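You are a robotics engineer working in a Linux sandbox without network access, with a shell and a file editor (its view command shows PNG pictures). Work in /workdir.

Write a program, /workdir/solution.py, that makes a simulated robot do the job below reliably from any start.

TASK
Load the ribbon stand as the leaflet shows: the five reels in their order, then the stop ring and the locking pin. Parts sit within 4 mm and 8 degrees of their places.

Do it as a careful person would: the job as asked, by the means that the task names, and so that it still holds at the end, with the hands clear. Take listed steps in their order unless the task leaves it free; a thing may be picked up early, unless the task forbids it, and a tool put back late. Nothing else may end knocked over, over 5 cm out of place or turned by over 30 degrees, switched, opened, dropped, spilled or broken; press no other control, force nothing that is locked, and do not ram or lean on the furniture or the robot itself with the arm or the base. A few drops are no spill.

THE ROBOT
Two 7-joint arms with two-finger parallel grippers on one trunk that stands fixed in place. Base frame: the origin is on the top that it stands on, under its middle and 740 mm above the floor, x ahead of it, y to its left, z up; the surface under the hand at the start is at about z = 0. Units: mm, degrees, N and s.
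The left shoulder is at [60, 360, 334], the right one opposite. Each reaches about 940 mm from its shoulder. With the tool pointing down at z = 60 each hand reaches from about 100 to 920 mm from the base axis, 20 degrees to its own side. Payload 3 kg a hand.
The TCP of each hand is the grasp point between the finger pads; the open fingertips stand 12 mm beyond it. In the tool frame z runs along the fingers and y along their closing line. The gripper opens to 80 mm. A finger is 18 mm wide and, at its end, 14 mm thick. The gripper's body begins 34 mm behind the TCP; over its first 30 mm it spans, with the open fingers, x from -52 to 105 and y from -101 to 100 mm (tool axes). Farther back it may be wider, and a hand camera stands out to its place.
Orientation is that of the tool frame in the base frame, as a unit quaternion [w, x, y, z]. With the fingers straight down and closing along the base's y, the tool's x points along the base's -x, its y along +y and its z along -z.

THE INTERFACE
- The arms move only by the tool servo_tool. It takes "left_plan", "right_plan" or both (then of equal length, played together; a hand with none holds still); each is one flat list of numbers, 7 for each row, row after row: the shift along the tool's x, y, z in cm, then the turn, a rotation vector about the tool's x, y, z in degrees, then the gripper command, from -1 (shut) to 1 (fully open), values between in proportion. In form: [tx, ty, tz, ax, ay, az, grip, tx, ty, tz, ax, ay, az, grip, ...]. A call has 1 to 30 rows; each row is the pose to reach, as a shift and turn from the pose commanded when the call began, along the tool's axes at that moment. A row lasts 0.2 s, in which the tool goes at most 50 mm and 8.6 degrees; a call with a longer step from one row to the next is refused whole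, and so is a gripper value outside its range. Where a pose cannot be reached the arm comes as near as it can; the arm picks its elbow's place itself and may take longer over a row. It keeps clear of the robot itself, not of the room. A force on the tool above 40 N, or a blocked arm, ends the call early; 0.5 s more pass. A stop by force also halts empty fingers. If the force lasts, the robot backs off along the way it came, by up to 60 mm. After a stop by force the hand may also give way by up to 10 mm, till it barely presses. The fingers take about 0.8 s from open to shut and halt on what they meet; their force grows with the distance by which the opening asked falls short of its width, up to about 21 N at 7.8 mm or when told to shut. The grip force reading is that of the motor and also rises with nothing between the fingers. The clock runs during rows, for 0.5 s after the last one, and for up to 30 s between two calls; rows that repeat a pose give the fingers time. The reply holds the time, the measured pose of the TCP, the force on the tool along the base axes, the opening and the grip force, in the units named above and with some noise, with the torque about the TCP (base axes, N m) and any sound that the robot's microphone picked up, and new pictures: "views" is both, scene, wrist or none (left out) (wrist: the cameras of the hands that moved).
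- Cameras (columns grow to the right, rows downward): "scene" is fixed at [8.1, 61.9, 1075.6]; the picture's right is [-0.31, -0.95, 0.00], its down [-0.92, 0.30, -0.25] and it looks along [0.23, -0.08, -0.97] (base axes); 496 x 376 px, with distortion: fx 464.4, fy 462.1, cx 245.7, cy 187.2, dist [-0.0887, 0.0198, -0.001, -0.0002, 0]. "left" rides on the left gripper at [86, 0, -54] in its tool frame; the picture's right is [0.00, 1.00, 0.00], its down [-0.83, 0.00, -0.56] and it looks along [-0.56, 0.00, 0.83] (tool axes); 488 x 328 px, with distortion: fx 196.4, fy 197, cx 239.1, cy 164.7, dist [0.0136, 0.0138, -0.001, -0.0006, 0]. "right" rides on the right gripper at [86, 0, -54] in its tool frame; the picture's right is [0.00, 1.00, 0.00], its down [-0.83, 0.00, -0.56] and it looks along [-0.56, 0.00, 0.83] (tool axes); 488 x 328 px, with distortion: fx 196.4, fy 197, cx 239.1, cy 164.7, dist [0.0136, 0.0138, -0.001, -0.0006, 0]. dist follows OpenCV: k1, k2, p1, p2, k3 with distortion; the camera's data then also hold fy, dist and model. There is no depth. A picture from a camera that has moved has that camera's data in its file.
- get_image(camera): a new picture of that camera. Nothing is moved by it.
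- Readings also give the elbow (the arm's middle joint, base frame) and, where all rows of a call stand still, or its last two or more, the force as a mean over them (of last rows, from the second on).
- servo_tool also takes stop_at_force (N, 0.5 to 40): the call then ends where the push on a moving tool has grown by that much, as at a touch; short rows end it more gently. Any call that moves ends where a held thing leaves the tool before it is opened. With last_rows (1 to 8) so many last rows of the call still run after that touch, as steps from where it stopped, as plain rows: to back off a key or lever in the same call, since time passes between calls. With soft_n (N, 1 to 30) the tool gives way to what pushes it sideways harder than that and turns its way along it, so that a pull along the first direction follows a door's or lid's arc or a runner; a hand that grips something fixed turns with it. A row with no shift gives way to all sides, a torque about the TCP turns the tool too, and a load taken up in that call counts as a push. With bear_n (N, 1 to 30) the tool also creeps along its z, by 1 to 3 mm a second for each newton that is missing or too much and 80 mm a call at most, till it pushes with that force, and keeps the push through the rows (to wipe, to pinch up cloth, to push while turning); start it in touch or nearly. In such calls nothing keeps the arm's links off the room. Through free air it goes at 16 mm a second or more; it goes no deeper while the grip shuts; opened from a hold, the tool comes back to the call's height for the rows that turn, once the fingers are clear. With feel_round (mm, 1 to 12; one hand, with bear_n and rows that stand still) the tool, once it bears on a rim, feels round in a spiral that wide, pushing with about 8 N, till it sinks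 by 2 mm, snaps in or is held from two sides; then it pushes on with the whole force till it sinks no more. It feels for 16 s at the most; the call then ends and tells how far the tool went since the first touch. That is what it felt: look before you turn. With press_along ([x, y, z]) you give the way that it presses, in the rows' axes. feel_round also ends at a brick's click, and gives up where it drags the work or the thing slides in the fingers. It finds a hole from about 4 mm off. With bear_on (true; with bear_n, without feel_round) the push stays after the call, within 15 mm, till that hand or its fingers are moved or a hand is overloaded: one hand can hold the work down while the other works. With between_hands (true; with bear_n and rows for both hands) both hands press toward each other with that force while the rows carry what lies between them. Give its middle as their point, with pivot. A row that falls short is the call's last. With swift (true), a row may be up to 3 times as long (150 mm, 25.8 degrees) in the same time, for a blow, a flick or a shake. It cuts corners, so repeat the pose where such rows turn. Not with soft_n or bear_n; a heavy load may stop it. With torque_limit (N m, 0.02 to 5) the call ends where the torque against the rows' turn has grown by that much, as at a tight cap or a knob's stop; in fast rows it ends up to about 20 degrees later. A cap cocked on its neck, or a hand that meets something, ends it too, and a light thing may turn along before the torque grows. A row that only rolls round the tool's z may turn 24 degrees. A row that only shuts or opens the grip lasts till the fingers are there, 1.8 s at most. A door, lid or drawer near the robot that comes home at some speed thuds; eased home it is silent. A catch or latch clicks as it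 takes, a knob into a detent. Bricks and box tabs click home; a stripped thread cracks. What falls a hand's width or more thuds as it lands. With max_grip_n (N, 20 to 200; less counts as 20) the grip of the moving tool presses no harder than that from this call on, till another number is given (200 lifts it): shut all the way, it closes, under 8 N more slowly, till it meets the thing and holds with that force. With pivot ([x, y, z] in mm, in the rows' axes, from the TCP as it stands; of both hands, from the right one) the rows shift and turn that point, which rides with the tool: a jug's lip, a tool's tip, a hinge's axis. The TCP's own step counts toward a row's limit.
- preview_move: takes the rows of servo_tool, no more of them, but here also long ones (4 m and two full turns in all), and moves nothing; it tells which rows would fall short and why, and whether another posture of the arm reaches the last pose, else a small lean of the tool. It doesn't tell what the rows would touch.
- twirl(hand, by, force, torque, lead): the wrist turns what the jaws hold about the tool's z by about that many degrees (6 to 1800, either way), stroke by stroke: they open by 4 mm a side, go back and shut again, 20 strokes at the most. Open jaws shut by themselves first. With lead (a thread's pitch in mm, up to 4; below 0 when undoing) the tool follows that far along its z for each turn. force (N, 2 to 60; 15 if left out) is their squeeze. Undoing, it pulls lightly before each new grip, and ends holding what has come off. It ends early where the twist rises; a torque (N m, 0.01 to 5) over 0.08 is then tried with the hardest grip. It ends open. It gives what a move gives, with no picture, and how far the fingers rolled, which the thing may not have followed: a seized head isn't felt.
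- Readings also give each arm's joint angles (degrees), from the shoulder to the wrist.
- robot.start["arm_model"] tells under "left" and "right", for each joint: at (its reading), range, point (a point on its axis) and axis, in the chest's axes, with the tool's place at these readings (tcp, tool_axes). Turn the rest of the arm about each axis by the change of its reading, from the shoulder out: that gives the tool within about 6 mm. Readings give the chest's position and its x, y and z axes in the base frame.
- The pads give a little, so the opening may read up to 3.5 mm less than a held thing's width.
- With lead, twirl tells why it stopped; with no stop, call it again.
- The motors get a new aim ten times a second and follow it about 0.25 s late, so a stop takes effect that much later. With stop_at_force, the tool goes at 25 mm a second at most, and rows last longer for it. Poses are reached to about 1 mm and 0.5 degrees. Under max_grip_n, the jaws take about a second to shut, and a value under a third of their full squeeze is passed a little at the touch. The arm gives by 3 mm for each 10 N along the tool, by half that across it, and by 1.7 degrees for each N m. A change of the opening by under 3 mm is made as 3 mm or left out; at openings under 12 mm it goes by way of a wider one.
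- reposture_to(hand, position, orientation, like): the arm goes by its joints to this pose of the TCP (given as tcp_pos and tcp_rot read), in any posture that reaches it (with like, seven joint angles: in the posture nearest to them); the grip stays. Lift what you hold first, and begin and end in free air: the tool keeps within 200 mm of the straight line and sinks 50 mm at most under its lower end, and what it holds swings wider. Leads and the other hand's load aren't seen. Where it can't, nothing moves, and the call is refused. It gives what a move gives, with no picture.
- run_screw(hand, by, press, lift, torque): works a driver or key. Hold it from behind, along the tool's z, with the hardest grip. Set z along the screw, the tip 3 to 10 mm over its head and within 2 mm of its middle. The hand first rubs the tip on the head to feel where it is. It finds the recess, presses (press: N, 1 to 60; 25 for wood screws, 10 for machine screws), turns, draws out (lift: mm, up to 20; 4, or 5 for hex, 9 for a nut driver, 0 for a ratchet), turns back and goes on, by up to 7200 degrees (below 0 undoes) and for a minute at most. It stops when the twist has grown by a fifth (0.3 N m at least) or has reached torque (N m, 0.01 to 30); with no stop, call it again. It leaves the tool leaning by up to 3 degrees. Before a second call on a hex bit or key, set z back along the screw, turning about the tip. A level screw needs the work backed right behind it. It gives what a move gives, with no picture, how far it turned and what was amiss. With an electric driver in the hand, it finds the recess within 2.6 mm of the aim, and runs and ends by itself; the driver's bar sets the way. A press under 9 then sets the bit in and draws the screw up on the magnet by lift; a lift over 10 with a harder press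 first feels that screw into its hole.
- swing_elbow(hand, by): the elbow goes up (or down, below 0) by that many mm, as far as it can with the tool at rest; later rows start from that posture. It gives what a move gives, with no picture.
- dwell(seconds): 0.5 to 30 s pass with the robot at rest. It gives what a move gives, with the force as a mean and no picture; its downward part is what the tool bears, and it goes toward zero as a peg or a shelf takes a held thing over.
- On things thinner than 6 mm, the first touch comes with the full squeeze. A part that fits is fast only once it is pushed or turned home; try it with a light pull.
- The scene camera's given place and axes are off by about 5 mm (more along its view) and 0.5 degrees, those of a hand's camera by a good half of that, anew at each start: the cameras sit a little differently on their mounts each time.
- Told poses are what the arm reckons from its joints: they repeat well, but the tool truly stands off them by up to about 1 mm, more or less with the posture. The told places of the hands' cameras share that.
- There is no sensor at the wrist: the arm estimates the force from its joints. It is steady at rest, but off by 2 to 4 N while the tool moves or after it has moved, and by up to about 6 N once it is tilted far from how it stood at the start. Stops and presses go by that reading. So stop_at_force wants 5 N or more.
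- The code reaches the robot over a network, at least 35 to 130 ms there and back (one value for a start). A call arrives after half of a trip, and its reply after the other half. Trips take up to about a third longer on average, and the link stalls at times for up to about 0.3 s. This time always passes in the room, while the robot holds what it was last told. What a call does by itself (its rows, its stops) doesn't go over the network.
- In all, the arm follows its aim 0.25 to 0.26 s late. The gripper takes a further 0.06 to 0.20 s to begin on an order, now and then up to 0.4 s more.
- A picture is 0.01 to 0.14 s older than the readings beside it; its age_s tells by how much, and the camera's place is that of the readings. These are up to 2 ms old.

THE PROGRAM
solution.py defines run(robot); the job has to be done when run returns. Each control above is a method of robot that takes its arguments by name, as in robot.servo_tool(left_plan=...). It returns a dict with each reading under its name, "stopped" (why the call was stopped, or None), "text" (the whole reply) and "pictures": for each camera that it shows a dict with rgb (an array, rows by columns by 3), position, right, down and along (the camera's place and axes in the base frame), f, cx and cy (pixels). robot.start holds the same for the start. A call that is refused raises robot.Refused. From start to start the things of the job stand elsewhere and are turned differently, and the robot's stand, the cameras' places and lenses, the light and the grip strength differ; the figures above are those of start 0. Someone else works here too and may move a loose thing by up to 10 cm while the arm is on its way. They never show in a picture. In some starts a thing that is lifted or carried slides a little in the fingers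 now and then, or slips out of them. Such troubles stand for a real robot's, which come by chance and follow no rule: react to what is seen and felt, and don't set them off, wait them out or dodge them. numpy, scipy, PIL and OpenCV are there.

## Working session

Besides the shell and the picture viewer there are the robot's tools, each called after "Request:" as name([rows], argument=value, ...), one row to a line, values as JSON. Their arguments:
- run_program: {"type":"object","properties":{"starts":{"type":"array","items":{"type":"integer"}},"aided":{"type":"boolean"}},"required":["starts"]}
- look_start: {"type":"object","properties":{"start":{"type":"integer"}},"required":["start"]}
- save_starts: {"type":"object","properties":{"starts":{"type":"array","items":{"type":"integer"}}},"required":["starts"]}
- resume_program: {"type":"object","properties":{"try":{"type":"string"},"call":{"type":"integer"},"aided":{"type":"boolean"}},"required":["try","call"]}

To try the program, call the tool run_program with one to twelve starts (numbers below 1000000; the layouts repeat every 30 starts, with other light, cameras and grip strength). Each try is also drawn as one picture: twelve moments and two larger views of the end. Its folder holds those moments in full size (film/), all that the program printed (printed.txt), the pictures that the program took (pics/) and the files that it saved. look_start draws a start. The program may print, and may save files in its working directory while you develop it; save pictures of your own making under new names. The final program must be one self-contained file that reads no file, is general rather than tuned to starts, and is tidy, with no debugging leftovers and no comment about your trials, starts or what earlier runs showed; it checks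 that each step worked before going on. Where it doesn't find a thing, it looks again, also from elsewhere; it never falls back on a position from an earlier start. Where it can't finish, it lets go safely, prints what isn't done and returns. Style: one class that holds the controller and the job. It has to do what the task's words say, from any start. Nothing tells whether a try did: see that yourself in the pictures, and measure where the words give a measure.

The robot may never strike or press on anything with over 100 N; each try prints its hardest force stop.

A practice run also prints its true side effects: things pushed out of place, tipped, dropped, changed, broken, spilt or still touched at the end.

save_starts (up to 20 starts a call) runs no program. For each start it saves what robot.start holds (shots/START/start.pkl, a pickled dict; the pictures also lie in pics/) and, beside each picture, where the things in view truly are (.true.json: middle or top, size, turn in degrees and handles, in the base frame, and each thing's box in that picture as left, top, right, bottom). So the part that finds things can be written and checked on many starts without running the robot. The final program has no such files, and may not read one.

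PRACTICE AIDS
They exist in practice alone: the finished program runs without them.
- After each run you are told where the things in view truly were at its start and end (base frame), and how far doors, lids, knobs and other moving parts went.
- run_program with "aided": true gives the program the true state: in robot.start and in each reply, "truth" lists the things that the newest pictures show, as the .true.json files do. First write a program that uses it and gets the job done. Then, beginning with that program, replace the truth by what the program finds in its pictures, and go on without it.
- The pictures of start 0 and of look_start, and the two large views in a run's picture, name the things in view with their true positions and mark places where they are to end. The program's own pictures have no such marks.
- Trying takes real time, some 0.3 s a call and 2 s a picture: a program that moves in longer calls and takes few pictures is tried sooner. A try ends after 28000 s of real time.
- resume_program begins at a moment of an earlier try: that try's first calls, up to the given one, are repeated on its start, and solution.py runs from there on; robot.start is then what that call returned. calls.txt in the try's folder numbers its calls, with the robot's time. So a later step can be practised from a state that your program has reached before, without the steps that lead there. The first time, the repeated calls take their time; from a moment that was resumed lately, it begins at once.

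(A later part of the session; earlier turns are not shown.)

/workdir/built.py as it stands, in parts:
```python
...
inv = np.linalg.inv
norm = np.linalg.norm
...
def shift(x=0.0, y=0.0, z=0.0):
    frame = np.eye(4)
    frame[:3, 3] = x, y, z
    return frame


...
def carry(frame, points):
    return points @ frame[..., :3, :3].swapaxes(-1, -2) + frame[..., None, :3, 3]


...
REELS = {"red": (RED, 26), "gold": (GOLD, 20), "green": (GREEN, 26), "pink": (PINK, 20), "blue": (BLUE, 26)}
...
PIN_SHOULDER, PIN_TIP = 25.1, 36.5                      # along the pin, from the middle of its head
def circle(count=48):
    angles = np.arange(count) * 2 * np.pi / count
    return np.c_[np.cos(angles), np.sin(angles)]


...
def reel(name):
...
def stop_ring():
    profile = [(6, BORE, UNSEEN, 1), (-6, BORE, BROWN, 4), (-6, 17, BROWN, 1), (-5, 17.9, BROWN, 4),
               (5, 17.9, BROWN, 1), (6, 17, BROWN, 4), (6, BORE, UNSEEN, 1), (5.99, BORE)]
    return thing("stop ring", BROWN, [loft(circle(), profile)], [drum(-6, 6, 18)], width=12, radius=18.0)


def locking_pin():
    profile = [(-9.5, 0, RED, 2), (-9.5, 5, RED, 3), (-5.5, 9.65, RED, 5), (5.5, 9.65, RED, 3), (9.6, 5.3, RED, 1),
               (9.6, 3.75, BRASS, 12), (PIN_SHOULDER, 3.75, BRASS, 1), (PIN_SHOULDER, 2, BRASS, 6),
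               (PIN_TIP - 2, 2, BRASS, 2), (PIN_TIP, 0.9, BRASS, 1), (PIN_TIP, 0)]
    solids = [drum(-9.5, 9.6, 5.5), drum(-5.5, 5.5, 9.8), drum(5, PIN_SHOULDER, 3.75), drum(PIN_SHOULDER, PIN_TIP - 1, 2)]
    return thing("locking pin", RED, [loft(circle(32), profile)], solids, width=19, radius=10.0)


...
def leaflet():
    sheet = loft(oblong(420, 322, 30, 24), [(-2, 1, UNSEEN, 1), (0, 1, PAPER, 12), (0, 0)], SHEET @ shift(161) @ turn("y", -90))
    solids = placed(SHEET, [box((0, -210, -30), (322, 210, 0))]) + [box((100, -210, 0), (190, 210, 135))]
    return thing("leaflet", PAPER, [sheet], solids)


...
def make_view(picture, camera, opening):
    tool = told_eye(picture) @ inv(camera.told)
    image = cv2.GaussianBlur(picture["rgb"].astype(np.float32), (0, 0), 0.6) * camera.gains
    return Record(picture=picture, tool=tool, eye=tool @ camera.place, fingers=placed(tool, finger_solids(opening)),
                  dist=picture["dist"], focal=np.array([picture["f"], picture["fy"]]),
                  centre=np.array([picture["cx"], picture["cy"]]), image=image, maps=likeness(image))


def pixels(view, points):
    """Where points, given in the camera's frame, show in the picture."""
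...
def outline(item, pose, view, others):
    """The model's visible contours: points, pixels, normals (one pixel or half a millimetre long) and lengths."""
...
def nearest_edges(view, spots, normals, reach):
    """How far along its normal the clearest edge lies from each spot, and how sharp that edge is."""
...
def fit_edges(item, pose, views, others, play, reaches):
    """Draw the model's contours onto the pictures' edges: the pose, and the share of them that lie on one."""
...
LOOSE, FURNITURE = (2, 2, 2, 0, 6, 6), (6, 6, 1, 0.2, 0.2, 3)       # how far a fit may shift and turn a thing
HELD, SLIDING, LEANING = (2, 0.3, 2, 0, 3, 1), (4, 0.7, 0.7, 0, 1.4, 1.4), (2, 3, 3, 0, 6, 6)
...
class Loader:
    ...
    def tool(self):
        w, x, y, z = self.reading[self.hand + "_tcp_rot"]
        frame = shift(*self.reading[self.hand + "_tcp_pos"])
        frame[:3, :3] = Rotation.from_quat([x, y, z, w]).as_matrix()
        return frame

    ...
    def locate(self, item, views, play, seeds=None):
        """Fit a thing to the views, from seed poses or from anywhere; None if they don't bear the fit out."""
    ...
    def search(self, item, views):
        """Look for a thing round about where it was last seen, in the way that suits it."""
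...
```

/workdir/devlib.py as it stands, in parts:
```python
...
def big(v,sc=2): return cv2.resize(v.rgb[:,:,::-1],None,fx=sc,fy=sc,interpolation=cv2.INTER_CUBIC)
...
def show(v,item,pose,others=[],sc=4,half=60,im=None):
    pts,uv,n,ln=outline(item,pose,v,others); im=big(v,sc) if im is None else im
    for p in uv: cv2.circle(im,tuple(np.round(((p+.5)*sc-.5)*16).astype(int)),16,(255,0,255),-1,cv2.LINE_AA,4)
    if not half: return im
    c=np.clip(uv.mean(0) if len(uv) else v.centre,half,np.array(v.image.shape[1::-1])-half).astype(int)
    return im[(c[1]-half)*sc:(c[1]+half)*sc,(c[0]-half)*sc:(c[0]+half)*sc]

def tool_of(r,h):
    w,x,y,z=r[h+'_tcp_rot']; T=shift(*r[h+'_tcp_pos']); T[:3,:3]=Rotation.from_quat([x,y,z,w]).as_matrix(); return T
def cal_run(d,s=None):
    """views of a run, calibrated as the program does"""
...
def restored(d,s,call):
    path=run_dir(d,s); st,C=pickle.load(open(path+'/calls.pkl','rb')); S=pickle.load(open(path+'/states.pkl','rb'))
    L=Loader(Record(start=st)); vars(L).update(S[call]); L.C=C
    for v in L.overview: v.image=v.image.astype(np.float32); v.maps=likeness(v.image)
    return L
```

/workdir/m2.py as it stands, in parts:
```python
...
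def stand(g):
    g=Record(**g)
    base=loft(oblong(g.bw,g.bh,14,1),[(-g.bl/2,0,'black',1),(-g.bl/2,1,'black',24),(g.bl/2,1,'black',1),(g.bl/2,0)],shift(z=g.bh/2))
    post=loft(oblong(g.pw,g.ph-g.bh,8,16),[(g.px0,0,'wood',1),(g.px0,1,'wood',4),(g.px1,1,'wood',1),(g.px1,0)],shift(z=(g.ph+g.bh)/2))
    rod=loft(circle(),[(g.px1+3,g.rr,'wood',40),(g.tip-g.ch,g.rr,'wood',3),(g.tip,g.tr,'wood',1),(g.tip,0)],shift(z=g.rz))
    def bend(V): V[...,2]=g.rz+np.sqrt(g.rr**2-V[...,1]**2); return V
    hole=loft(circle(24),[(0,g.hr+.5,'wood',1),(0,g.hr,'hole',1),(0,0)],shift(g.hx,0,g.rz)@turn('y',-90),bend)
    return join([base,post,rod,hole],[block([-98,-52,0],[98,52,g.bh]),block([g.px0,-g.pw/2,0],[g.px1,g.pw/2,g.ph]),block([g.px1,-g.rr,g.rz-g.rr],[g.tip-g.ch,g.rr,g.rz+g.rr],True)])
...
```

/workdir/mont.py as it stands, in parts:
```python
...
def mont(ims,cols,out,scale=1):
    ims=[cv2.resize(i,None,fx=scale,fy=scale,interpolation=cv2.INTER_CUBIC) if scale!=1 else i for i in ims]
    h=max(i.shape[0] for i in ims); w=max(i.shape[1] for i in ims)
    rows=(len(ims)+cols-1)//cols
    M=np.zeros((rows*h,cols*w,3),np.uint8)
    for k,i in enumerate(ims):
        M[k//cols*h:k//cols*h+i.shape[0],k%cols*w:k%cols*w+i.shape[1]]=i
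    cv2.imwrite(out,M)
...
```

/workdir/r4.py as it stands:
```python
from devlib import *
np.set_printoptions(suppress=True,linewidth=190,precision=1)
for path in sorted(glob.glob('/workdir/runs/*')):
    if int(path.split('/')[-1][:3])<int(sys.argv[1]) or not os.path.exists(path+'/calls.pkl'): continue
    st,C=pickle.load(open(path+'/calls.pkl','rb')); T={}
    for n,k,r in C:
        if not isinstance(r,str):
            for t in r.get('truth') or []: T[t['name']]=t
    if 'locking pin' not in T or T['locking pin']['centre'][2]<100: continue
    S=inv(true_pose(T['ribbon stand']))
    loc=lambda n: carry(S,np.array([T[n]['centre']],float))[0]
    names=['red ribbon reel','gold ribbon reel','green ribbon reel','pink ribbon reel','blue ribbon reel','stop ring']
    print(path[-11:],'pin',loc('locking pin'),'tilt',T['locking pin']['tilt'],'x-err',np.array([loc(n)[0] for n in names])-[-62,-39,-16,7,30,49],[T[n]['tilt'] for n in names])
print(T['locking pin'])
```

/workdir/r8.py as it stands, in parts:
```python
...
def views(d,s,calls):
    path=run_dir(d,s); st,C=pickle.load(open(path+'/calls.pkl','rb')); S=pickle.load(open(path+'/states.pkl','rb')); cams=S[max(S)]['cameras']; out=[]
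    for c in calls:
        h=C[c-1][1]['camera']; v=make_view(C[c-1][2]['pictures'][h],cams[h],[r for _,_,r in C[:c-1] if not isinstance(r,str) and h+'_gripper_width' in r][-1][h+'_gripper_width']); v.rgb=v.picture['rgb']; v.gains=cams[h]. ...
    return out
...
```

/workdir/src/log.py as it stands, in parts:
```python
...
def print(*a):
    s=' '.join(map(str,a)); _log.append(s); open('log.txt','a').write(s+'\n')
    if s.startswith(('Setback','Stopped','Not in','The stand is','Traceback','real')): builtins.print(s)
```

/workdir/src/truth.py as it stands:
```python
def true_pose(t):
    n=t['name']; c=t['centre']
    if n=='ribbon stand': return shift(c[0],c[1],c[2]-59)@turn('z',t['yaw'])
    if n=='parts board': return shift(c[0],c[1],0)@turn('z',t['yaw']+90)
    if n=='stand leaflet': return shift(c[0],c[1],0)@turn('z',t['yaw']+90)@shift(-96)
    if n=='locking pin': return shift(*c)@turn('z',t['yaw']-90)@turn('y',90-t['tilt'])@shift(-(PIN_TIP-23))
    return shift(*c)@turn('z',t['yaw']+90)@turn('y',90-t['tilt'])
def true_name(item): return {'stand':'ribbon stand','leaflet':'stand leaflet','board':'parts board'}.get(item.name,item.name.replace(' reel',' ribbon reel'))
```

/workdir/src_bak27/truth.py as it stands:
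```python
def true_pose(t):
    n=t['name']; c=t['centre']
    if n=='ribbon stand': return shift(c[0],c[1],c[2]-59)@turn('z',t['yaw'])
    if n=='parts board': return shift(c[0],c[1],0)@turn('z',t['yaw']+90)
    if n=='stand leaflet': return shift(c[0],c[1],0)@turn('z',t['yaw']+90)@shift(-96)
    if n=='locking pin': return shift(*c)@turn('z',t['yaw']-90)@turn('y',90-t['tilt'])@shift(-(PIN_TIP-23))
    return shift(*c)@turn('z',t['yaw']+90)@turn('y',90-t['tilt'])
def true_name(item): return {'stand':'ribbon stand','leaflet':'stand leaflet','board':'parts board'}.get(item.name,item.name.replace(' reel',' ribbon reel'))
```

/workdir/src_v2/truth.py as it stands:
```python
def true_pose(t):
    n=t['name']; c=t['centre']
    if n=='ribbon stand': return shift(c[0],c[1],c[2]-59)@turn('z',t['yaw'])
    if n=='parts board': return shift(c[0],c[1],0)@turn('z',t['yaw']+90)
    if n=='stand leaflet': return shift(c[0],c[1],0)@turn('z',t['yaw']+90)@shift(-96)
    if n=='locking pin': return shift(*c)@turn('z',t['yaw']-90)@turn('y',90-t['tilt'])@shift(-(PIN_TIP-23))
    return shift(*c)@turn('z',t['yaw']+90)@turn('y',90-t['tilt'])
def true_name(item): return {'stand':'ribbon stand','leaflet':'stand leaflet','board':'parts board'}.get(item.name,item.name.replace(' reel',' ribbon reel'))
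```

```bash
cd /workdir && cat q6.py; cat mont.py; python3 r4.py 20 | cut -c1-150 | awk '{print $1,$2,$3,$4,$5,$6,$7,$8}' | sort -k7 -n | tail -70 | awk '{printf "%s | ", $0} NR%3==0{print ""}'
```

```text
from devlib import *
np.set_printoptions(suppress=True,linewidth=190,precision=1)
d,s,a,b=map(int,sys.argv[1:5]); st,C=calls_of(d,s); name=sys.argv[5] if len(sys.argv)>5 else 'locking pin'
for i,(n,k,r) in enumerate(C[a-1:b],a):
    if isinstance(r,str): print(i,n,r); continue
    t=[x for x in r.get('truth') or [] if x['name']==name]; t=' %s yaw %s tilt %s'%(t[0]['centre'],t[0]['yaw'],t[0]['tilt']) if t else ''
    if n=='get_image': print(i,'image',t); continue
    h='left' if 'left_plan' in k or k.get('hand')=='left' else 'right'
    print(i,n[:5],h,np.array(r[h+'_tcp_pos']),'w',r[h+'_gripper_width'],'f',r[h+'_finger_force'],np.array(r[h+'_ft_force']),(r['stopped'] or '')[:60],t)
import sys,cv2,numpy as np
def mont(ims,cols,out,scale=1):
    ims=[cv2.resize(i,None,fx=scale,fy=scale,interpolation=cv2.INTER_CUBIC) if scale!=1 else i for i in ims]
    h=max(i.shape[0] for i in ims); w=max(i.shape[1] for i in ims)
    rows=(len(ims)+cols-1)//cols
    M=np.zeros((rows*h,cols*w,3),np.uint8)
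    for k,i in enumerate(ims):
        M[k//cols*h:k//cols*h+i.shape[0],k%cols*w:k%cols*w+i.shape[1]]=i
    cv2.imwrite(out,M)
if __name__=='__main__':
    mont([cv2.imread(f) for f in sys.argv[4:]],int(sys.argv[2]),sys.argv[1],float(sys.argv[3]))
020_start37 pin [ 64.5 1. 114. ] tilt | 020_start38 pin [ 64.6 0.2 114. ] tilt | 020_start44 pin [ 64.1 -1.5 114. ] tilt | 
020_start59 pin [ 64.2 -1.1 114. ] tilt | 021_start30 pin [ 63.8 0.5 114. ] tilt | 021_start34 pin [ 64.4 -2. 114. ] tilt | 
021_start36 pin [ 64. -1.6 114. ] tilt | 021_start49 pin [ 63.9 2.3 114. ] tilt | 021_start51 pin [ 63.7 0.5 114. ] tilt | 
021_start52 pin [ 64.8 0.1 114. ] tilt | 021_start57 pin [ 63.8 -0.2 114. ] tilt | 023_start33 pin [ 64. -1.2 114. ] tilt | 
023_start37 pin [ 64.9 -2. 114. ] tilt | 023_start38 pin [ 63.9 -2.2 114. ] tilt | 023_start43 pin [ 63.2 -0.5 114. ] tilt | 
023_start44 pin [ 65. -2.7 114. ] tilt | 023_start47 pin [ 63.6 -3.2 114. ] tilt | 023_start50 pin [ 63.9 2.2 114. ] tilt | 
023_start58 pin [ 64. -1.4 114. ] tilt | 024_start32 pin [ 63.1 1.6 114. ] tilt | 024_start35 pin [ 63.7 -0.2 114. ] tilt | 
024_start56 pin [ 64.1 -2.8 114. ] tilt | 025_start60 pin [ 63.8 0.5 114. ] tilt | 025_start61 pin [ 63.7 -0.5 114. ] tilt | 
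025_start63 pin [ 64. -0. 114.] tilt 0 | 025_start64 pin [ 64. -1.1 114. ] tilt | 025_start65 pin [ 64.2 1.2 114. ] tilt | 
025_start66 pin [ 64. -1.6 114. ] tilt | 025_start67 pin [ 63.9 -2.1 114. ] tilt | 025_start68 pin [ 65. -0.7 114. ] tilt | 
025_start69 pin [ 64.2 -2.6 114. ] tilt | 025_start70 pin [ 64.3 1.2 114. ] tilt | 025_start71 pin [ 63.5 2.7 114. ] tilt | 
026_start62 pin [ 63.6 1.3 114. ] tilt | 026_start72 pin [ 63.6 -0.2 114. ] tilt | 026_start74 pin [ 64.3 0.4 114. ] tilt | 
026_start75 pin [ 64.1 0.9 114. ] tilt | 026_start76 pin [ 64.6 -0.1 114. ] tilt | 026_start78 pin [ 64.6 -2.3 114. ] tilt | 
026_start79 pin [ 64.5 -2. 114. ] tilt | 026_start81 pin [ 63.8 0.2 114. ] tilt | 026_start82 pin [ 64.1 -0.9 114. ] tilt | 
026_start84 pin [ 64.5 1.3 114. ] tilt | 026_start85 pin [ 63.3 -1.4 114. ] tilt | 026_start87 pin [ 65.1 -1.7 114. ] tilt | 
027_start62 pin [ 63.6 1.3 114. ] tilt | 027_start73 pin [ 64.5 0. 114. ] tilt | 027_start77 pin [ 63.5 0.2 114. ] tilt | 
027_start80 pin [ 63.6 0.2 114. ] tilt | 027_start82 pin [ 64. 0.1 114. ] tilt | 027_start83 pin [ 63.3 -0.5 114. ] tilt | 
027_start85 pin [ 63. -0.5 114. ] tilt | 027_start86 pin [ 63.2 -2.8 114. ] tilt | 027_start88 pin [ 63. -0.2 114. ] tilt | 
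027_start90 pin [ 64.9 -1.5 114. ] tilt | 027_start91 pin [ 63.8 -0.2 114. ] tilt | 028_start82 pin [235.5 81.1 206. ] tilt 59 | 
030_start89 pin [ 64.2 -1.1 114. ] tilt | 031_start93 pin [ 64. -2.3 114. ] tilt | 031_start94 pin [ 64.5 0.2 114. ] tilt | 
031_start96 pin [ 64.5 0.5 114. ] tilt | 031_start97 pin [ 64.9 -2. 114. ] tilt | 31_start103 pin [ 62.9 0.5 114. ] tilt | 
31_start104 pin [ 64.3 0.4 114. ] tilt | 31_start107 pin [ 63.6 -0.9 114. ] tilt | 31_start109 pin [ 64.8 1.6 114. ] tilt | 
31_start111 pin [ 63.8 -0.9 114. ] tilt | 31_start112 pin [ 64. 0.1 114. ] tilt | 31_start120 pin [ 64.3 -2.3 114. ] tilt | 
{'name': 'locking pin', 'centre': [317.0, -27.0, 10.0], 'size': | 
```

```bash
cd /workdir && python3 r4.py 20 | grep -o "tilt [0-9]*" | sort | uniq -c; python3 r4.py 20 | grep "tilt [678] " | cut -c1-60
cat > u2.py <<'E'
from devlib import *
d,s=int(sys.argv[1]),int(sys.argv[2]); calls=eval(sys.argv[3]); name=sys.argv[4] if len(sys.argv)>4 else 'locking pin'; half=int(sys.argv[5]) if len(sys.argv)>5 else 45
V,cams,st=cal_run(d,s); item={p.name:p for p in [reel(n) for n in REELS]+[stop_ring(),locking_pin()]}[name]; ims=[]
for v in V:
    if v.call in calls:
        t=v.truth.get(true_name(item)); P=true_pose(t) if t else None
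        c=pixels(v,carry(inv(v.eye),P[:3,3][None]))[0] if t else v.centre
        c=np.clip(c,half,np.array(v.image.shape[1::-1])-half).astype(int); sc=360//(2*half)
        ims.append(big(v,sc)[(c[1]-half)*sc:(c[1]+half)*sc,(c[0]-half)*sc:(c[0]+half)*sc])
mont(ims,min(4,len(ims)),'v/u2.png')
E
python3 u2.py 31 111 "[243,262,265,267,274,281,288,292]"; cp v/u2.png v/u2a.png;  python3 u2.py 31 93 "[286,296,300,405]" "locking pin" 60
```

```text
     37 tilt 0
      1 tilt 1
      1 tilt 2
      1 tilt 4
      1 tilt 5
      1 tilt 59
     14 tilt 6
     14 tilt 7
020_start44 pin [ 64.1  -1.5 114. ] tilt 6 x-err [-0.1 -0.  
021_start34 pin [ 64.4  -2.  114. ] tilt 7 x-err [-0.2  0.1 
021_start36 pin [ 64.   -1.6 114. ] tilt 7 x-err [-0.6 -0.1 
021_start49 pin [ 63.9   2.3 114. ] tilt 6 x-err [ 0.2  0.5 
023_start37 pin [ 64.9  -2.  114. ] tilt 7 x-err [0.5 0.7 0.
023_start38 pin [ 63.9  -2.2 114. ] tilt 7 x-err [ 0.2  0.  
023_start44 pin [ 65.   -2.7 114. ] tilt 6 x-err [ 0.8  0.9 
023_start47 pin [ 63.6  -3.2 114. ] tilt 7 x-err [-0.6 -0.8 
023_start50 pin [ 63.9   2.2 114. ] tilt 6 x-err [ 0.5  0.  
024_start32 pin [ 63.1   1.6 114. ] tilt 6 x-err [  22.9   9
024_start56 pin [ 64.1  -2.8 114. ] tilt 7 x-err [178.   94.
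025_start66 pin [ 64.   -1.6 114. ] tilt 7 x-err [ 0.4 -0.1 
025_start67 pin [ 63.9  -2.1 114. ] tilt 7 x-err [0.5 0.7 0.
025_start69 pin [ 64.2  -2.6 114. ] tilt 7 x-err [ 0.9 -0.1 
025_start71 pin [ 63.5   2.7 114. ] tilt 6 x-err [ 0.2 -0.  
026_start62 pin [ 63.6   1.3 114. ] tilt 6 x-err [ 0.2  0.1 
026_start75 pin [ 64.1   0.9 114. ] tilt 6 x-err [-0.4 -0.4 
026_start78 pin [ 64.6  -2.3 114. ] tilt 6 x-err [ 0.6  0.7 
026_start79 pin [ 64.5  -2.  114. ] tilt 7 x-err [ 0.2  0.1 
026_start84 pin [ 64.5   1.3 114. ] tilt 6 x-err [ 0.2 -0.  
026_start87 pin [ 65.1  -1.7 114. ] tilt 6 x-err [ 1.   0.7 
027_start62 pin [ 63.6   1.3 114. ] tilt 7 x-err [ 0.2  0.1 
027_start86 pin [ 63.2  -2.8 114. ] tilt 7 x-err [-0.6 -0.5 
027_start90 pin [ 64.9  -1.5 114. ] tilt 7 x-err [0.1 0.2 0.
31_start109 pin [ 64.8   1.6 114. ] tilt 7 x-err [0.7 0.5 0.
31_start120 pin [ 64.3  -2.3 114. ] tilt 6 x-err [-0.4 -0.4 
031_start93 pin [ 64.   -2.3 114. ] tilt 6 x-err [-0.2 -0.4 
031_start97 pin [ 64.9  -2.  114. ] tilt 6 x-err [0.5 0.7 0.
```

View /workdir/v/u2a.png

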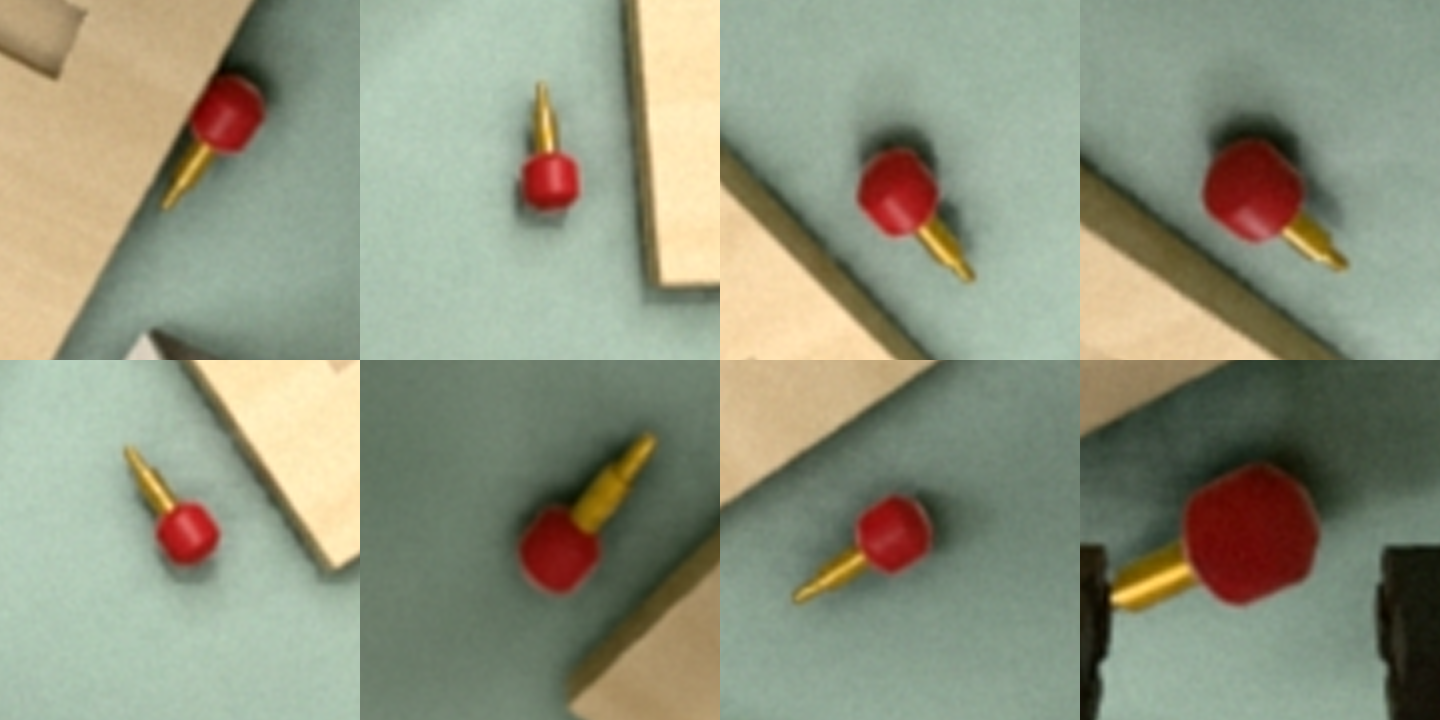

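View /workdir/v/u2.png

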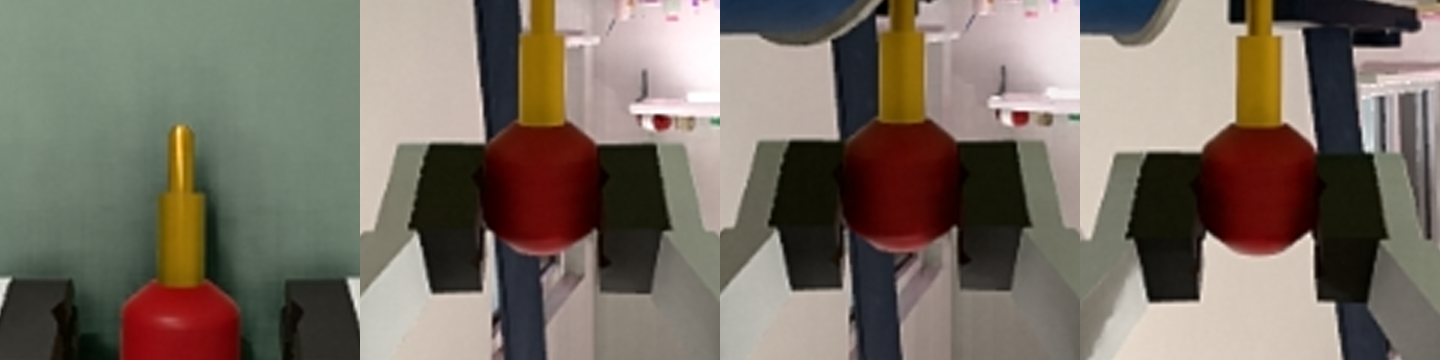

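```bash
cd /workdir && cat > u3.py <<'E'
# collect held-pin cases: state at insert_pin, with the pictures that followed
from devlib import *
import re
cases=[]
for path in sorted(glob.glob('/workdir/runs/*')):
    n=int(path.split('/')[-1][:3])
    if n<23 or n in (24,28,29,30) or not os.path.exists(path+'/states.pkl'): continue
    st,C=pickle.load(open(path+'/calls.pkl','rb')); S=pickle.load(open(path+'/states.pkl','rb'))
    log=open(path+'/log.txt').read(); m=re.search(r'^\[(\d+)\] t\d+ insert_pin',log,re.M)
    if not m: continue
    k=int(m.group(1)); d=S[k]; hand=d['hand']; views=[]; last=None; T={}
    pre=[]
    for i,(nme,kw,r) in enumerate(C):
        if isinstance(r,str): continue
        for t in r.get('truth') or []: T[t['name']]=t
        if nme=='get_image':
            e=dict(pic=r['pictures'][kw['camera']],width=last[hand+'_gripper_width'],truth=dict(T),call=i+1,tool=tool_of(last,hand))
            if i>=k and len(views)<3: views.append(e)
            elif i<k: pre=(pre+[e])[-3:]
        else: last=r
    cases.append(dict(name=path.split('/')[-1],hand=hand,camera=d['cameras'][hand],frame=d['load'].frame,views=views,pre=pre,stand=d['stand'].pose,boards=[b.pose for b in d['boards']],leaflet=d['leaflet'].pose,bounds=d['bounds'],start={k:v for k,v in st.items() if k!='truth'},slid='slid' in log[m.start():]))
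pickle.dump(cases,open('v/pins.pkl','wb')); print(len(cases))
E
python3 u3.py
cat > u4.py <<'E'
from devlib import *
np.set_printoptions(suppress=True,linewidth=200,precision=1,sign=' ')
cases=pickle.load(open('v/pins.pkl','rb')); A=[]
for c in cases:
    L=Loader(Record(start=c['start'])); L.hand=c['hand']; L.cameras[L.hand]=c['camera']; L.bounds=c['bounds']; L.stand.pose=c['stand']; L.leaflet.pose=c['leaflet']
    for b,p in zip(L.boards,c['boards']): b.pose=p
    L.load=Record(part=L.pin,frame=c['frame'],width=17); E=[];P0=[];sh=[]
    for e in c['views']:
        v=make_view(e['pic'],c['camera'],e['width']); t=e['truth']['locking pin']
        off=c['stand'][:3,3]*[1,1,0]-np.array(e['truth']['ribbon stand']['centre'])*[1,1,0]
        def err(pose):
            d=(pose@shift(PIN_TIP-23))[:3,3]-t['centre']; ray=pose[:3,3]-v.eye[:3,3]; ray/=norm(ray); side=v.tool[:3,1]
            return np.array([d@ray,d@side,d@np.cross(ray,side)])
        P0.append(err(v.tool@c['frame']))
        slides=[shift(x,0,z) for x in (0,6,-6,12,-12) for z in (0,6,12,18,24,-6)]
        pose=L.locate(L.pin,[v],HELD,v.tool@slides@L.load.frame)
        if pose is not None: L.load.frame=inv(v.tool)@pose
        E.append(err(v.tool@L.load.frame)); sh.append(L.last[0])
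    pitch=np.degrees(np.arcsin(c['frame'][2,0]))
    print(c['name'][-12:],'pitch %3.0f'%pitch,'prior',np.mean(P0,0),'fit',np.array(E)[:,0],np.mean(E,0)[1:],'share %.2f'%np.mean(sh),'SLID'*c['slid']); A.append([pitch,np.mean(P0,0)[0],E[-1][0]])
A=np.array(A)
for sel in (A[:,0]>70,A[:,0]<=70): print(sel.sum(),'mean',A[sel,1:].mean(0).round(2).tolist(),'std',A[sel,1:].std(0).round(2).tolist())
E
python3 u4.py
```

```text
53
023_start33 pitch  45 prior [-1.6 -0.9 -1. ] fit [-2.7 -2.8 -2.7] [-1.  -0.3] share 0.70 
023_start37 pitch  40 prior [-2.3  0.8  0.4] fit [-1.6 -1.9 -1.6] [ 0.9 -0.4] share 0.80 
023_start38 pitch  40 prior [ 1.  -1.1  0.3] fit [-0.2 -0.5 -0.7] [-1.  -0.1] share 0.77 
023_start43 pitch  35 prior [-0.   0.7 -0.6] fit [-1.4 -1.3 -1.5] [ 0.6  0.1] share 0.78 
023_start44 pitch  45 prior [-1.9  0.2  1.9] fit [-0.6 -1.2 -1.5] [ 0.2  0.6] share 0.77 
023_start47 pitch  40 prior [-0.5  0.2 -0.3] fit [-0.7 -0.3 -0.5] [ 0.2 -0.5] share 0.70 
023_start50 pitch  40 prior [-1.9 -0.7  1.5] fit [-1.7 -1.  -0.9] [-0.8  0.2] share 0.75 SLID
023_start58 pitch  75 prior [ 0.3 -0.8 -0.2] fit [ 1.7  2.5  2.8] [-0.6 -0.6] share 0.85 
025_start60 pitch  30 prior [-1.4 -0.7  1.1] fit [-1.6 -1.6 -1.9] [-0.7  0.2] share 0.81 
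025_start61 pitch  50 prior [-0.9 -0.3 -0.7] fit [-1.5 -2.7 -2. ] [-0.2 -0.4] share 0.78 
025_start63 pitch  40 prior [-0.5  0.3 -0.5] fit [-2.5 -2.1 -1.9] [ 0.3 -0.2] share 0.67 
025_start64 pitch  45 prior [ 0.4  0.9 -1.4] fit [-1.7 -2.  -1.8] [ 1.  -0.7] share 0.76 
025_start65 pitch  45 prior [ 0.7 -0.2  1.1] fit [-1.  -0.9 -0.6] [-0.4  0.3] share 0.79 
025_start66 pitch  45 prior [-5.3 -0.2  0.5] fit [-3.7 -3.1 -3.4] [-0.2 -0.2] share 0.73 
025_start67 pitch  45 prior [-2.9  0.2 -0.5] fit [-3.7 -3.1 -2.4] [ 0.3 -0.2] share 0.75 
025_start68 pitch  45 prior [ 0.  -0.9 -0. ] fit [-0.8 -1.6 -2.3] [-1.  -0.3] share 0.67 
025_start69 pitch  30 prior [ 0.2  1.1  0.1] fit [-0.1 -1.1 -1. ] [ 1.1 -0.1] share 0.82 
025_start70 pitch  40 prior [-2.2  0.2 -0.1] fit [-3.1 -2.2 -1.4] [ 0.2 -0.2] share 0.68 
025_start71 pitch  90 prior [ 1.6 -0.7 -0.6] fit [-0.7 -1.5 -2.1] [-0.5  0.1] share 0.89 
026_start62 pitch  90 prior [-2.5 -1.7 -0.3] fit [-2.9 -2.5 -3.4] [-1.3 -0.4] share 0.96 
026_start72 pitch  90 prior [-1.5  0.1 -0.8] fit [-1.7 -5.5 -4. ] [-0.1 -0.1] share 0.90 
026_start74 pitch  45 prior [ 1.6 -0.5 -0.6] fit [-1.8 -1.2 -1.3] [-0.6 -0.1] share 0.70 
026_start75 pitch  90 prior [-0.6  1.3 -0.3] fit [-1.8 -1.6 -2. ] [ 1.3  0.3] share 0.94 
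026_start76 pitch  40 prior [-0.7  0.8 -0.1] fit [-2.  -1.9 -2.2] [ 0.6 -0.5] share 0.64 
026_start78 pitch  40 prior [-1.8 -0.5 -0.2] fit [ 0.8  1.2  0.9] [-0.5 -0.8] share 0.85 
026_start79 pitch  45 prior [ 1.1 -0.2  0.8] fit [-1.  -0.9 -1.1] [-0.1  0.5] share 0.75 
026_start81 pitch  40 prior [-0.   0.6 -0.9] fit [-0.4 -0.6  0.2] [ 0.5 -0.2] share 0.89 
026_start82 pitch  35 prior [-2.2 -0.8 -0.2] fit [-2.7 -2.4 -2.3] [-0.9 -0. ] share 0.71 
026_start84 pitch  40 prior [-1.3 -0.7  0.3] fit [-1.2 -1.3 -2. ] [-0.5 -0. ] share 0.68 
026_start85 pitch  35 prior [-1.   0.3 -0.3] fit [-1.2 -1.3 -1.3] [ 0.3 -0.6] share 0.80 
026_start87 pitch  45 prior [-1.4 -0.1 -0.1] fit [-1.8 -1.4 -1.4] [-0.2 -0.3] share 0.78 
027_start62 pitch  90 prior [-2.2 -0.7 -1.1] fit [-2.5 -3.1 -3.7] [-0.4 -0.4] share 0.92 
027_start73 pitch  30 prior [-3.9  0.1  0.5] fit [-3.1 -2.6 -2.6] [ 0.1  0. ] share 0.73 
027_start77 pitch  30 prior [ 0.5 -0.8 -0.1] fit [-1.6 -1.4 -1.9] [-0.7  0.6] share 0.83 
027_start80 pitch  40 prior [-0.3  0.6  0.9] fit [-1.1 -1.4 -1.4] [ 0.6 -0.2] share 0.74 
027_start82 pitch  35 prior [-64.2   0.3  38. ] fit [-150.8  -37.4   -4.4] [  0.3  38. ] share 0.22 
027_start83 pitch  90 prior [-1.7  1.2 -0. ] fit [-2.5 -3.3 -3.2] [ 1.1 -0. ] share 0.94 
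027_start85 pitch  35 prior [-2.   0.4  0.1] fit [-1.8 -1.9 -1.2] [ 0.4 -0.2] share 0.81 
027_start86 pitch  40 prior [-1.1  1.1  1.1] fit [-0.  -0.4  0.4] [ 1.1  0.2] share 0.79 
027_start88 pitch  75 prior [-1.8  0.4 -0.4] fit [-0.9 -0.9 -1. ] [ 0.2 -0.6] share 0.89 
027_start90 pitch  35 prior [-2.6 -0.3  1.1] fit [-1.5 -1.6 -2.8] [-0.  -0.3] share 0.77 
027_start91 pitch  45 prior [ 0. -0. -1.] fit [-1.6 -1.6 -1.2] [-0.  -0.4] share 0.78 
031_start103 pitch  35 prior [-0.1  1.   0.4] fit [-0.2 -1.3 -2.3] [ 1.   0.2] share 0.77 
031_start104 pitch  45 prior [-2.2 -0.6 -0.6] fit [-3.  -2.7 -2.7] [-0.7 -0.3] share 0.69 
031_start107 pitch  35 prior [ 1.2  1.4  1.1] fit [-0.  -0.8 -0.3] [ 1.4 -0.6] share 0.79 
031_start109 pitch  45 prior [-2.3  0.3 -0.9] fit [-2.6 -2.8 -2.4] [ 0.3  0. ] share 0.63 
031_start111 pitch  45 prior [-0.4  0.4  0.3] fit [ 0.  -0.3 -0.4] [ 0.3 -0.1] share 0.82 
031_start112 pitch  30 prior [-1.4 -0.7 -0.1] fit [-1.8 -1.1 -1.8] [-0.6  0. ] share 0.70 
031_start120 pitch  30 prior [-1.3  1.   1.6] fit [-1.1 -1.5 -2.3] [ 0.8  0.8] share 0.84 
031_start93 pitch  40 prior [-0.8 -0.3  2.7] fit [-4.  -4.7 -3.6] [-0.4 -0.2] share 0.71 
031_start94 pitch  45 prior [ 0.2  0.4 -0.2] fit [-1.4 -1.3 -2. ] [ 0.4 -0.2] share 0.79 
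031_start96 pitch  40 prior [-424.6    7.4  -33.2] fit [-463.5 -331.6 -478.6] [  7.4 -33.2] share 0.10 
031_start97 pitch  40 prior [-0.3 -0.5  1. ] fit [ 0.6  0.2  0.6] [-0.5  0.1] share 0.84 
8 mean [-1.05, -2.08] std [1.32, 2.06]
45 mean [-11.79, -12.22] std [62.94, 70.32]
```

```bash
cd /workdir && cat > u5.py <<'E'
from devlib import *
np.set_printoptions(suppress=True,linewidth=200,precision=1,sign=' ')
cases={c['name']:c for c in pickle.load(open('v/pins.pkl','rb'))}; ims=[]
for name in sys.argv[1:]:
    c=cases[name]; pin=locking_pin(); e=c['views'][1]; v=make_view(e['pic'],c['camera'],e['width']); v.rgb=np.clip(255*(e['pic']['rgb']/255.)**0.6,0,255).astype(np.uint8)
    pose=v.tool@c['frame']
    for _ in range(3): pose,share=fit_edges(pin,pose,[v],[],HELD,(4,3,2,1.5,1.2))
    sc=6; im=big(v,sc); pts,uv,n,ln=outline(pin,pose,v,[]); off,sharp=nearest_edges(v,uv,n,1.5)
    for p,q,s in zip(uv,uv+n*off[:,None],sharp):
        cv2.circle(im,tuple(np.round(((p+.5)*sc-.5)*16).astype(int)),24,(255,0,255),-1,cv2.LINE_AA,4)
        if s>6: cv2.circle(im,tuple(np.round(((q+.5)*sc-.5)*16).astype(int)),20,(0,255,0),-1,cv2.LINE_AA,4)
    cc=((uv.min(0)+uv.max(0))/2).astype(int); ims.append(im[(cc[1]-62)*sc:(cc[1]+62)*sc,(cc[0]-32)*sc:(cc[0]+32)*sc])
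mont(ims,4,'v/u2.png')
E
python3 u5.py 031_start93 025_start66 026_start78 026_start72
```

```text
(no output)
```

View /workdir/v/u2.png

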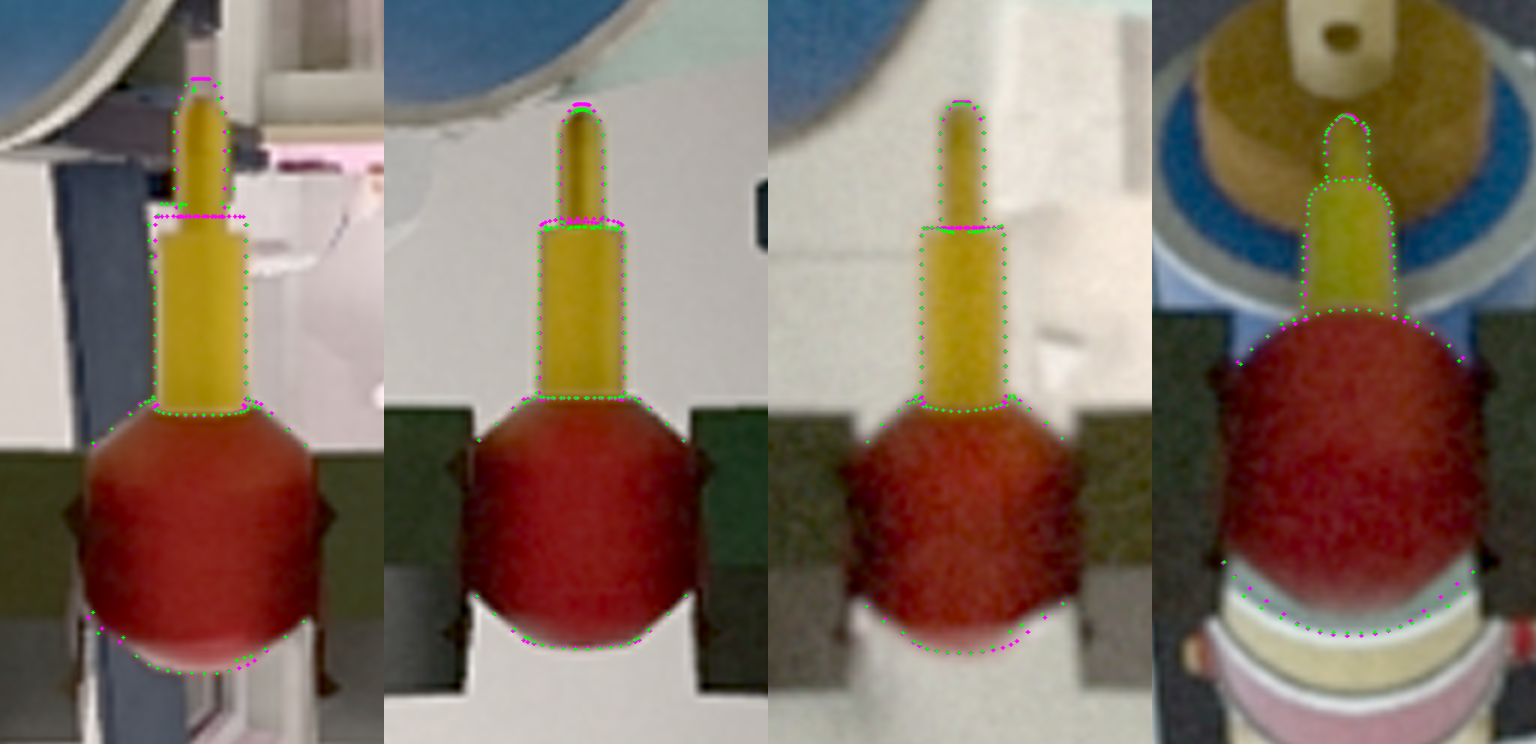

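```bash
cd /workdir && cp -r src src_bak31 && grep -n "\[262\] loose\*\|\[292\] loose\*\|\[274\] loose" runs/031_start111/log.txt | cut -c1-260; for f in runs/02[3567]_*/log.txt runs/031_*/log.txt; do awk '/insert_pin/{f=1} /push_home locking/{f=0} f&&/glide/{n++} END{printf "%d ", n}' $f; done; echo; grep -n "outline(\|nearest_edges(" src/*.py *.py | grep -v "^built\|^solution" | cut -c1-120
```

```text
148:   [262] loose* locking pin n1 share 1.00 ratio 0.90 area 191 [0.71, 0.76, 0.74, 0.69, 0.84, 0.76, 1.0, 0.84, 217.0, 212.0, 155.0, 152.0, 226.0, 226.0, 173.0, 166.0] ERR[ 0.1 12.5 11.9] tilt 18.7/90
159:   [274] loose locking pin n1 share 0.53 ratio 0.43 area 215 [0.22, 0.53, 0.27, 0.54, -125.0, 94.0, -160.0, 99.0] d[ 4.7 -1.4 18.8 13.7 38.5 -4.8] ERR[ 2.8 19.4 13.4] tilt 0.0/90
171:   [292] loose* locking pin n1 share 0.89 ratio 0.90 area 1112 [0.71, 0.75, 0.17, 0.32, 0.89, 0.83, 0.46, 0.52, 802.0, 774.0, -164.0, -419.0, 1000.0, 1017.0, 533.0, 638.0] ERR[-5.2  0.9  5.3] tilt 106.4/90
2 1 2 1 2 1 4 1 1 1 0 2 2 2 2 1 4 1 2 2 1 2 2 1 2 1 2 1 1 1 1 1 1 2 2 1 2 1 1 1 1 0 2 1 1 1 1 2 1 13 4 28 2 1 2 0 
src/c_vision.py:135:def outline(item, pose, view, others):
src/c_vision.py:155:def nearest_edges(view, spots, normals, reach):
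src/c_vision.py:178:            points, spots, normals, length = outline(item, pose @ nudge(state), view, others)
src/c_vision.py:180:                off, sharp = nearest_edges(view, spots, normals, reach)
bundle.py:46:            pts,uv,n,ln=outline(it,P,v,s.others)
bundle.py:50:        off,sharp=nearest_edges(v,uv,n,reach)
d3.py:14:        im=big(v,1.6); pts,uv,n,ln=outline(L.stand,P,v,[]); off,sharp=nearest_edges(v,uv,n,1.2)
devlib.py:36:    pts,uv,n,ln=outline(item,pose,v,others); im=big(v,sc) if im is None else im
t4.py:22:            edge=outline(it,P,v,[])[1]; C=carry(P,it.centres[it.spots]); A=it.areas[it.spots]@P[:3,:3].T
u5.py:8:    sc=6; im=big(v,sc); pts,uv,n,ln=outline(pin,pose,v,[]); off,sharp=nearest_edges(v,uv,n,1.5)
```

```bash
cd /workdir && cat > u6.py <<'E'
from devlib import *
import devlib
np.set_printoptions(suppress=True,linewidth=200,precision=1,sign=' ')
L=restored(31,111,259); L.hand='left'; C=L.C; r=C[261][2]; v=make_view(r['pictures']['left'],L.cameras['left'],36); v.rgb=r['pictures']['left']['rgb']
t=[x for x in r['truth'] if x['name']=='locking pin'][0]; print(t); T=true_pose(t); print(T)
ims=[]
orig=devlib.fit_edges
def spy(item,pose,*a):
    P,s=orig(item,pose,*a); print('start',(pose@shift(13.5))[:3,3]-t['centre'],pose[:3,0].round(2).tolist(),'->',(P@shift(13.5))[:3,3]-t['centre'],P[:3,0].round(2).tolist(),round(s,2)); ims.append(show(v,item,P,sc=8,half=22)); return P,s
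devlib.fit_edges=spy
L.locate(L.pin,[v],LOOSE); print(L.last); mont(ims,4,'v/u2.png')
E
python3 u6.py
```

```text
{'name': 'locking pin', 'centre': [512.0, 277.0, 10.0], 'size': [20.0, 20.0, 46.0], 'yaw': -8.0, 'tilt': 90, 'foot_top_z': [0.0, 20.0]}
[[ -0.1   1.    0.  513.9]
 [ -1.   -0.1   0.  290.4]
 [  0.    0.    1.   10. ]
 [  0.    0.    0.    1. ]]
start [ 0.8 -1.6 -0.4] [0.12, -0.99, 0.0] -> [ 0.8 -1.7 -1.2] [0.11, -0.99, 0.0] 0.76
start [ 1.1 -0.5 -0.4] [0.12, -0.99, 0.0] -> [ 0.9 -1.6 -0.9] [0.11, -0.99, 0.0] 0.75
start [  3.1  17.9  13. ] [-0.0, -0.0, -1.0] -> [  4.4  19.   12.4] [-0.0, 0.0, -1.0] 0.69
start [  2.5  16.5  13. ] [-0.0, -0.0, -1.0] -> [  4.3  18.8  12. ] [-0.0, 0.0, -1.0] 0.69
start [ 0.8 -1.6 -0.9] [0.12, -0.99, -0.04] -> [ 0.9 -1.7 -1. ] [0.11, -0.99, 0.02] 0.75
start [ 1.1 -0.1  4.2] [0.12, -0.97, 0.23] -> [ 1.5 -1.2  3.1] [0.13, -0.97, 0.19] 0.81
start [  2.   15.5  11.8] [-0.09, -0.18, -0.98] -> [  1.6  13.7  11.7] [-0.13, -0.26, -0.96] 0.94
start [  0.3  13.4   9.9] [-0.16, -0.23, -0.96] -> [  1.4  13.5   9.1] [-0.11, -0.22, -0.97] 0.91
(np.float64(0.9375), np.float64(0.8892948519901189), np.float64(193.74698848313375), [0.76, 0.75, 0.69, 0.69, 0.75, 0.81, 0.94, 0.91, 224.0, 226.0, 149.0, 155.0, 223.0, 229.0, 172.0, 175.0])
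```

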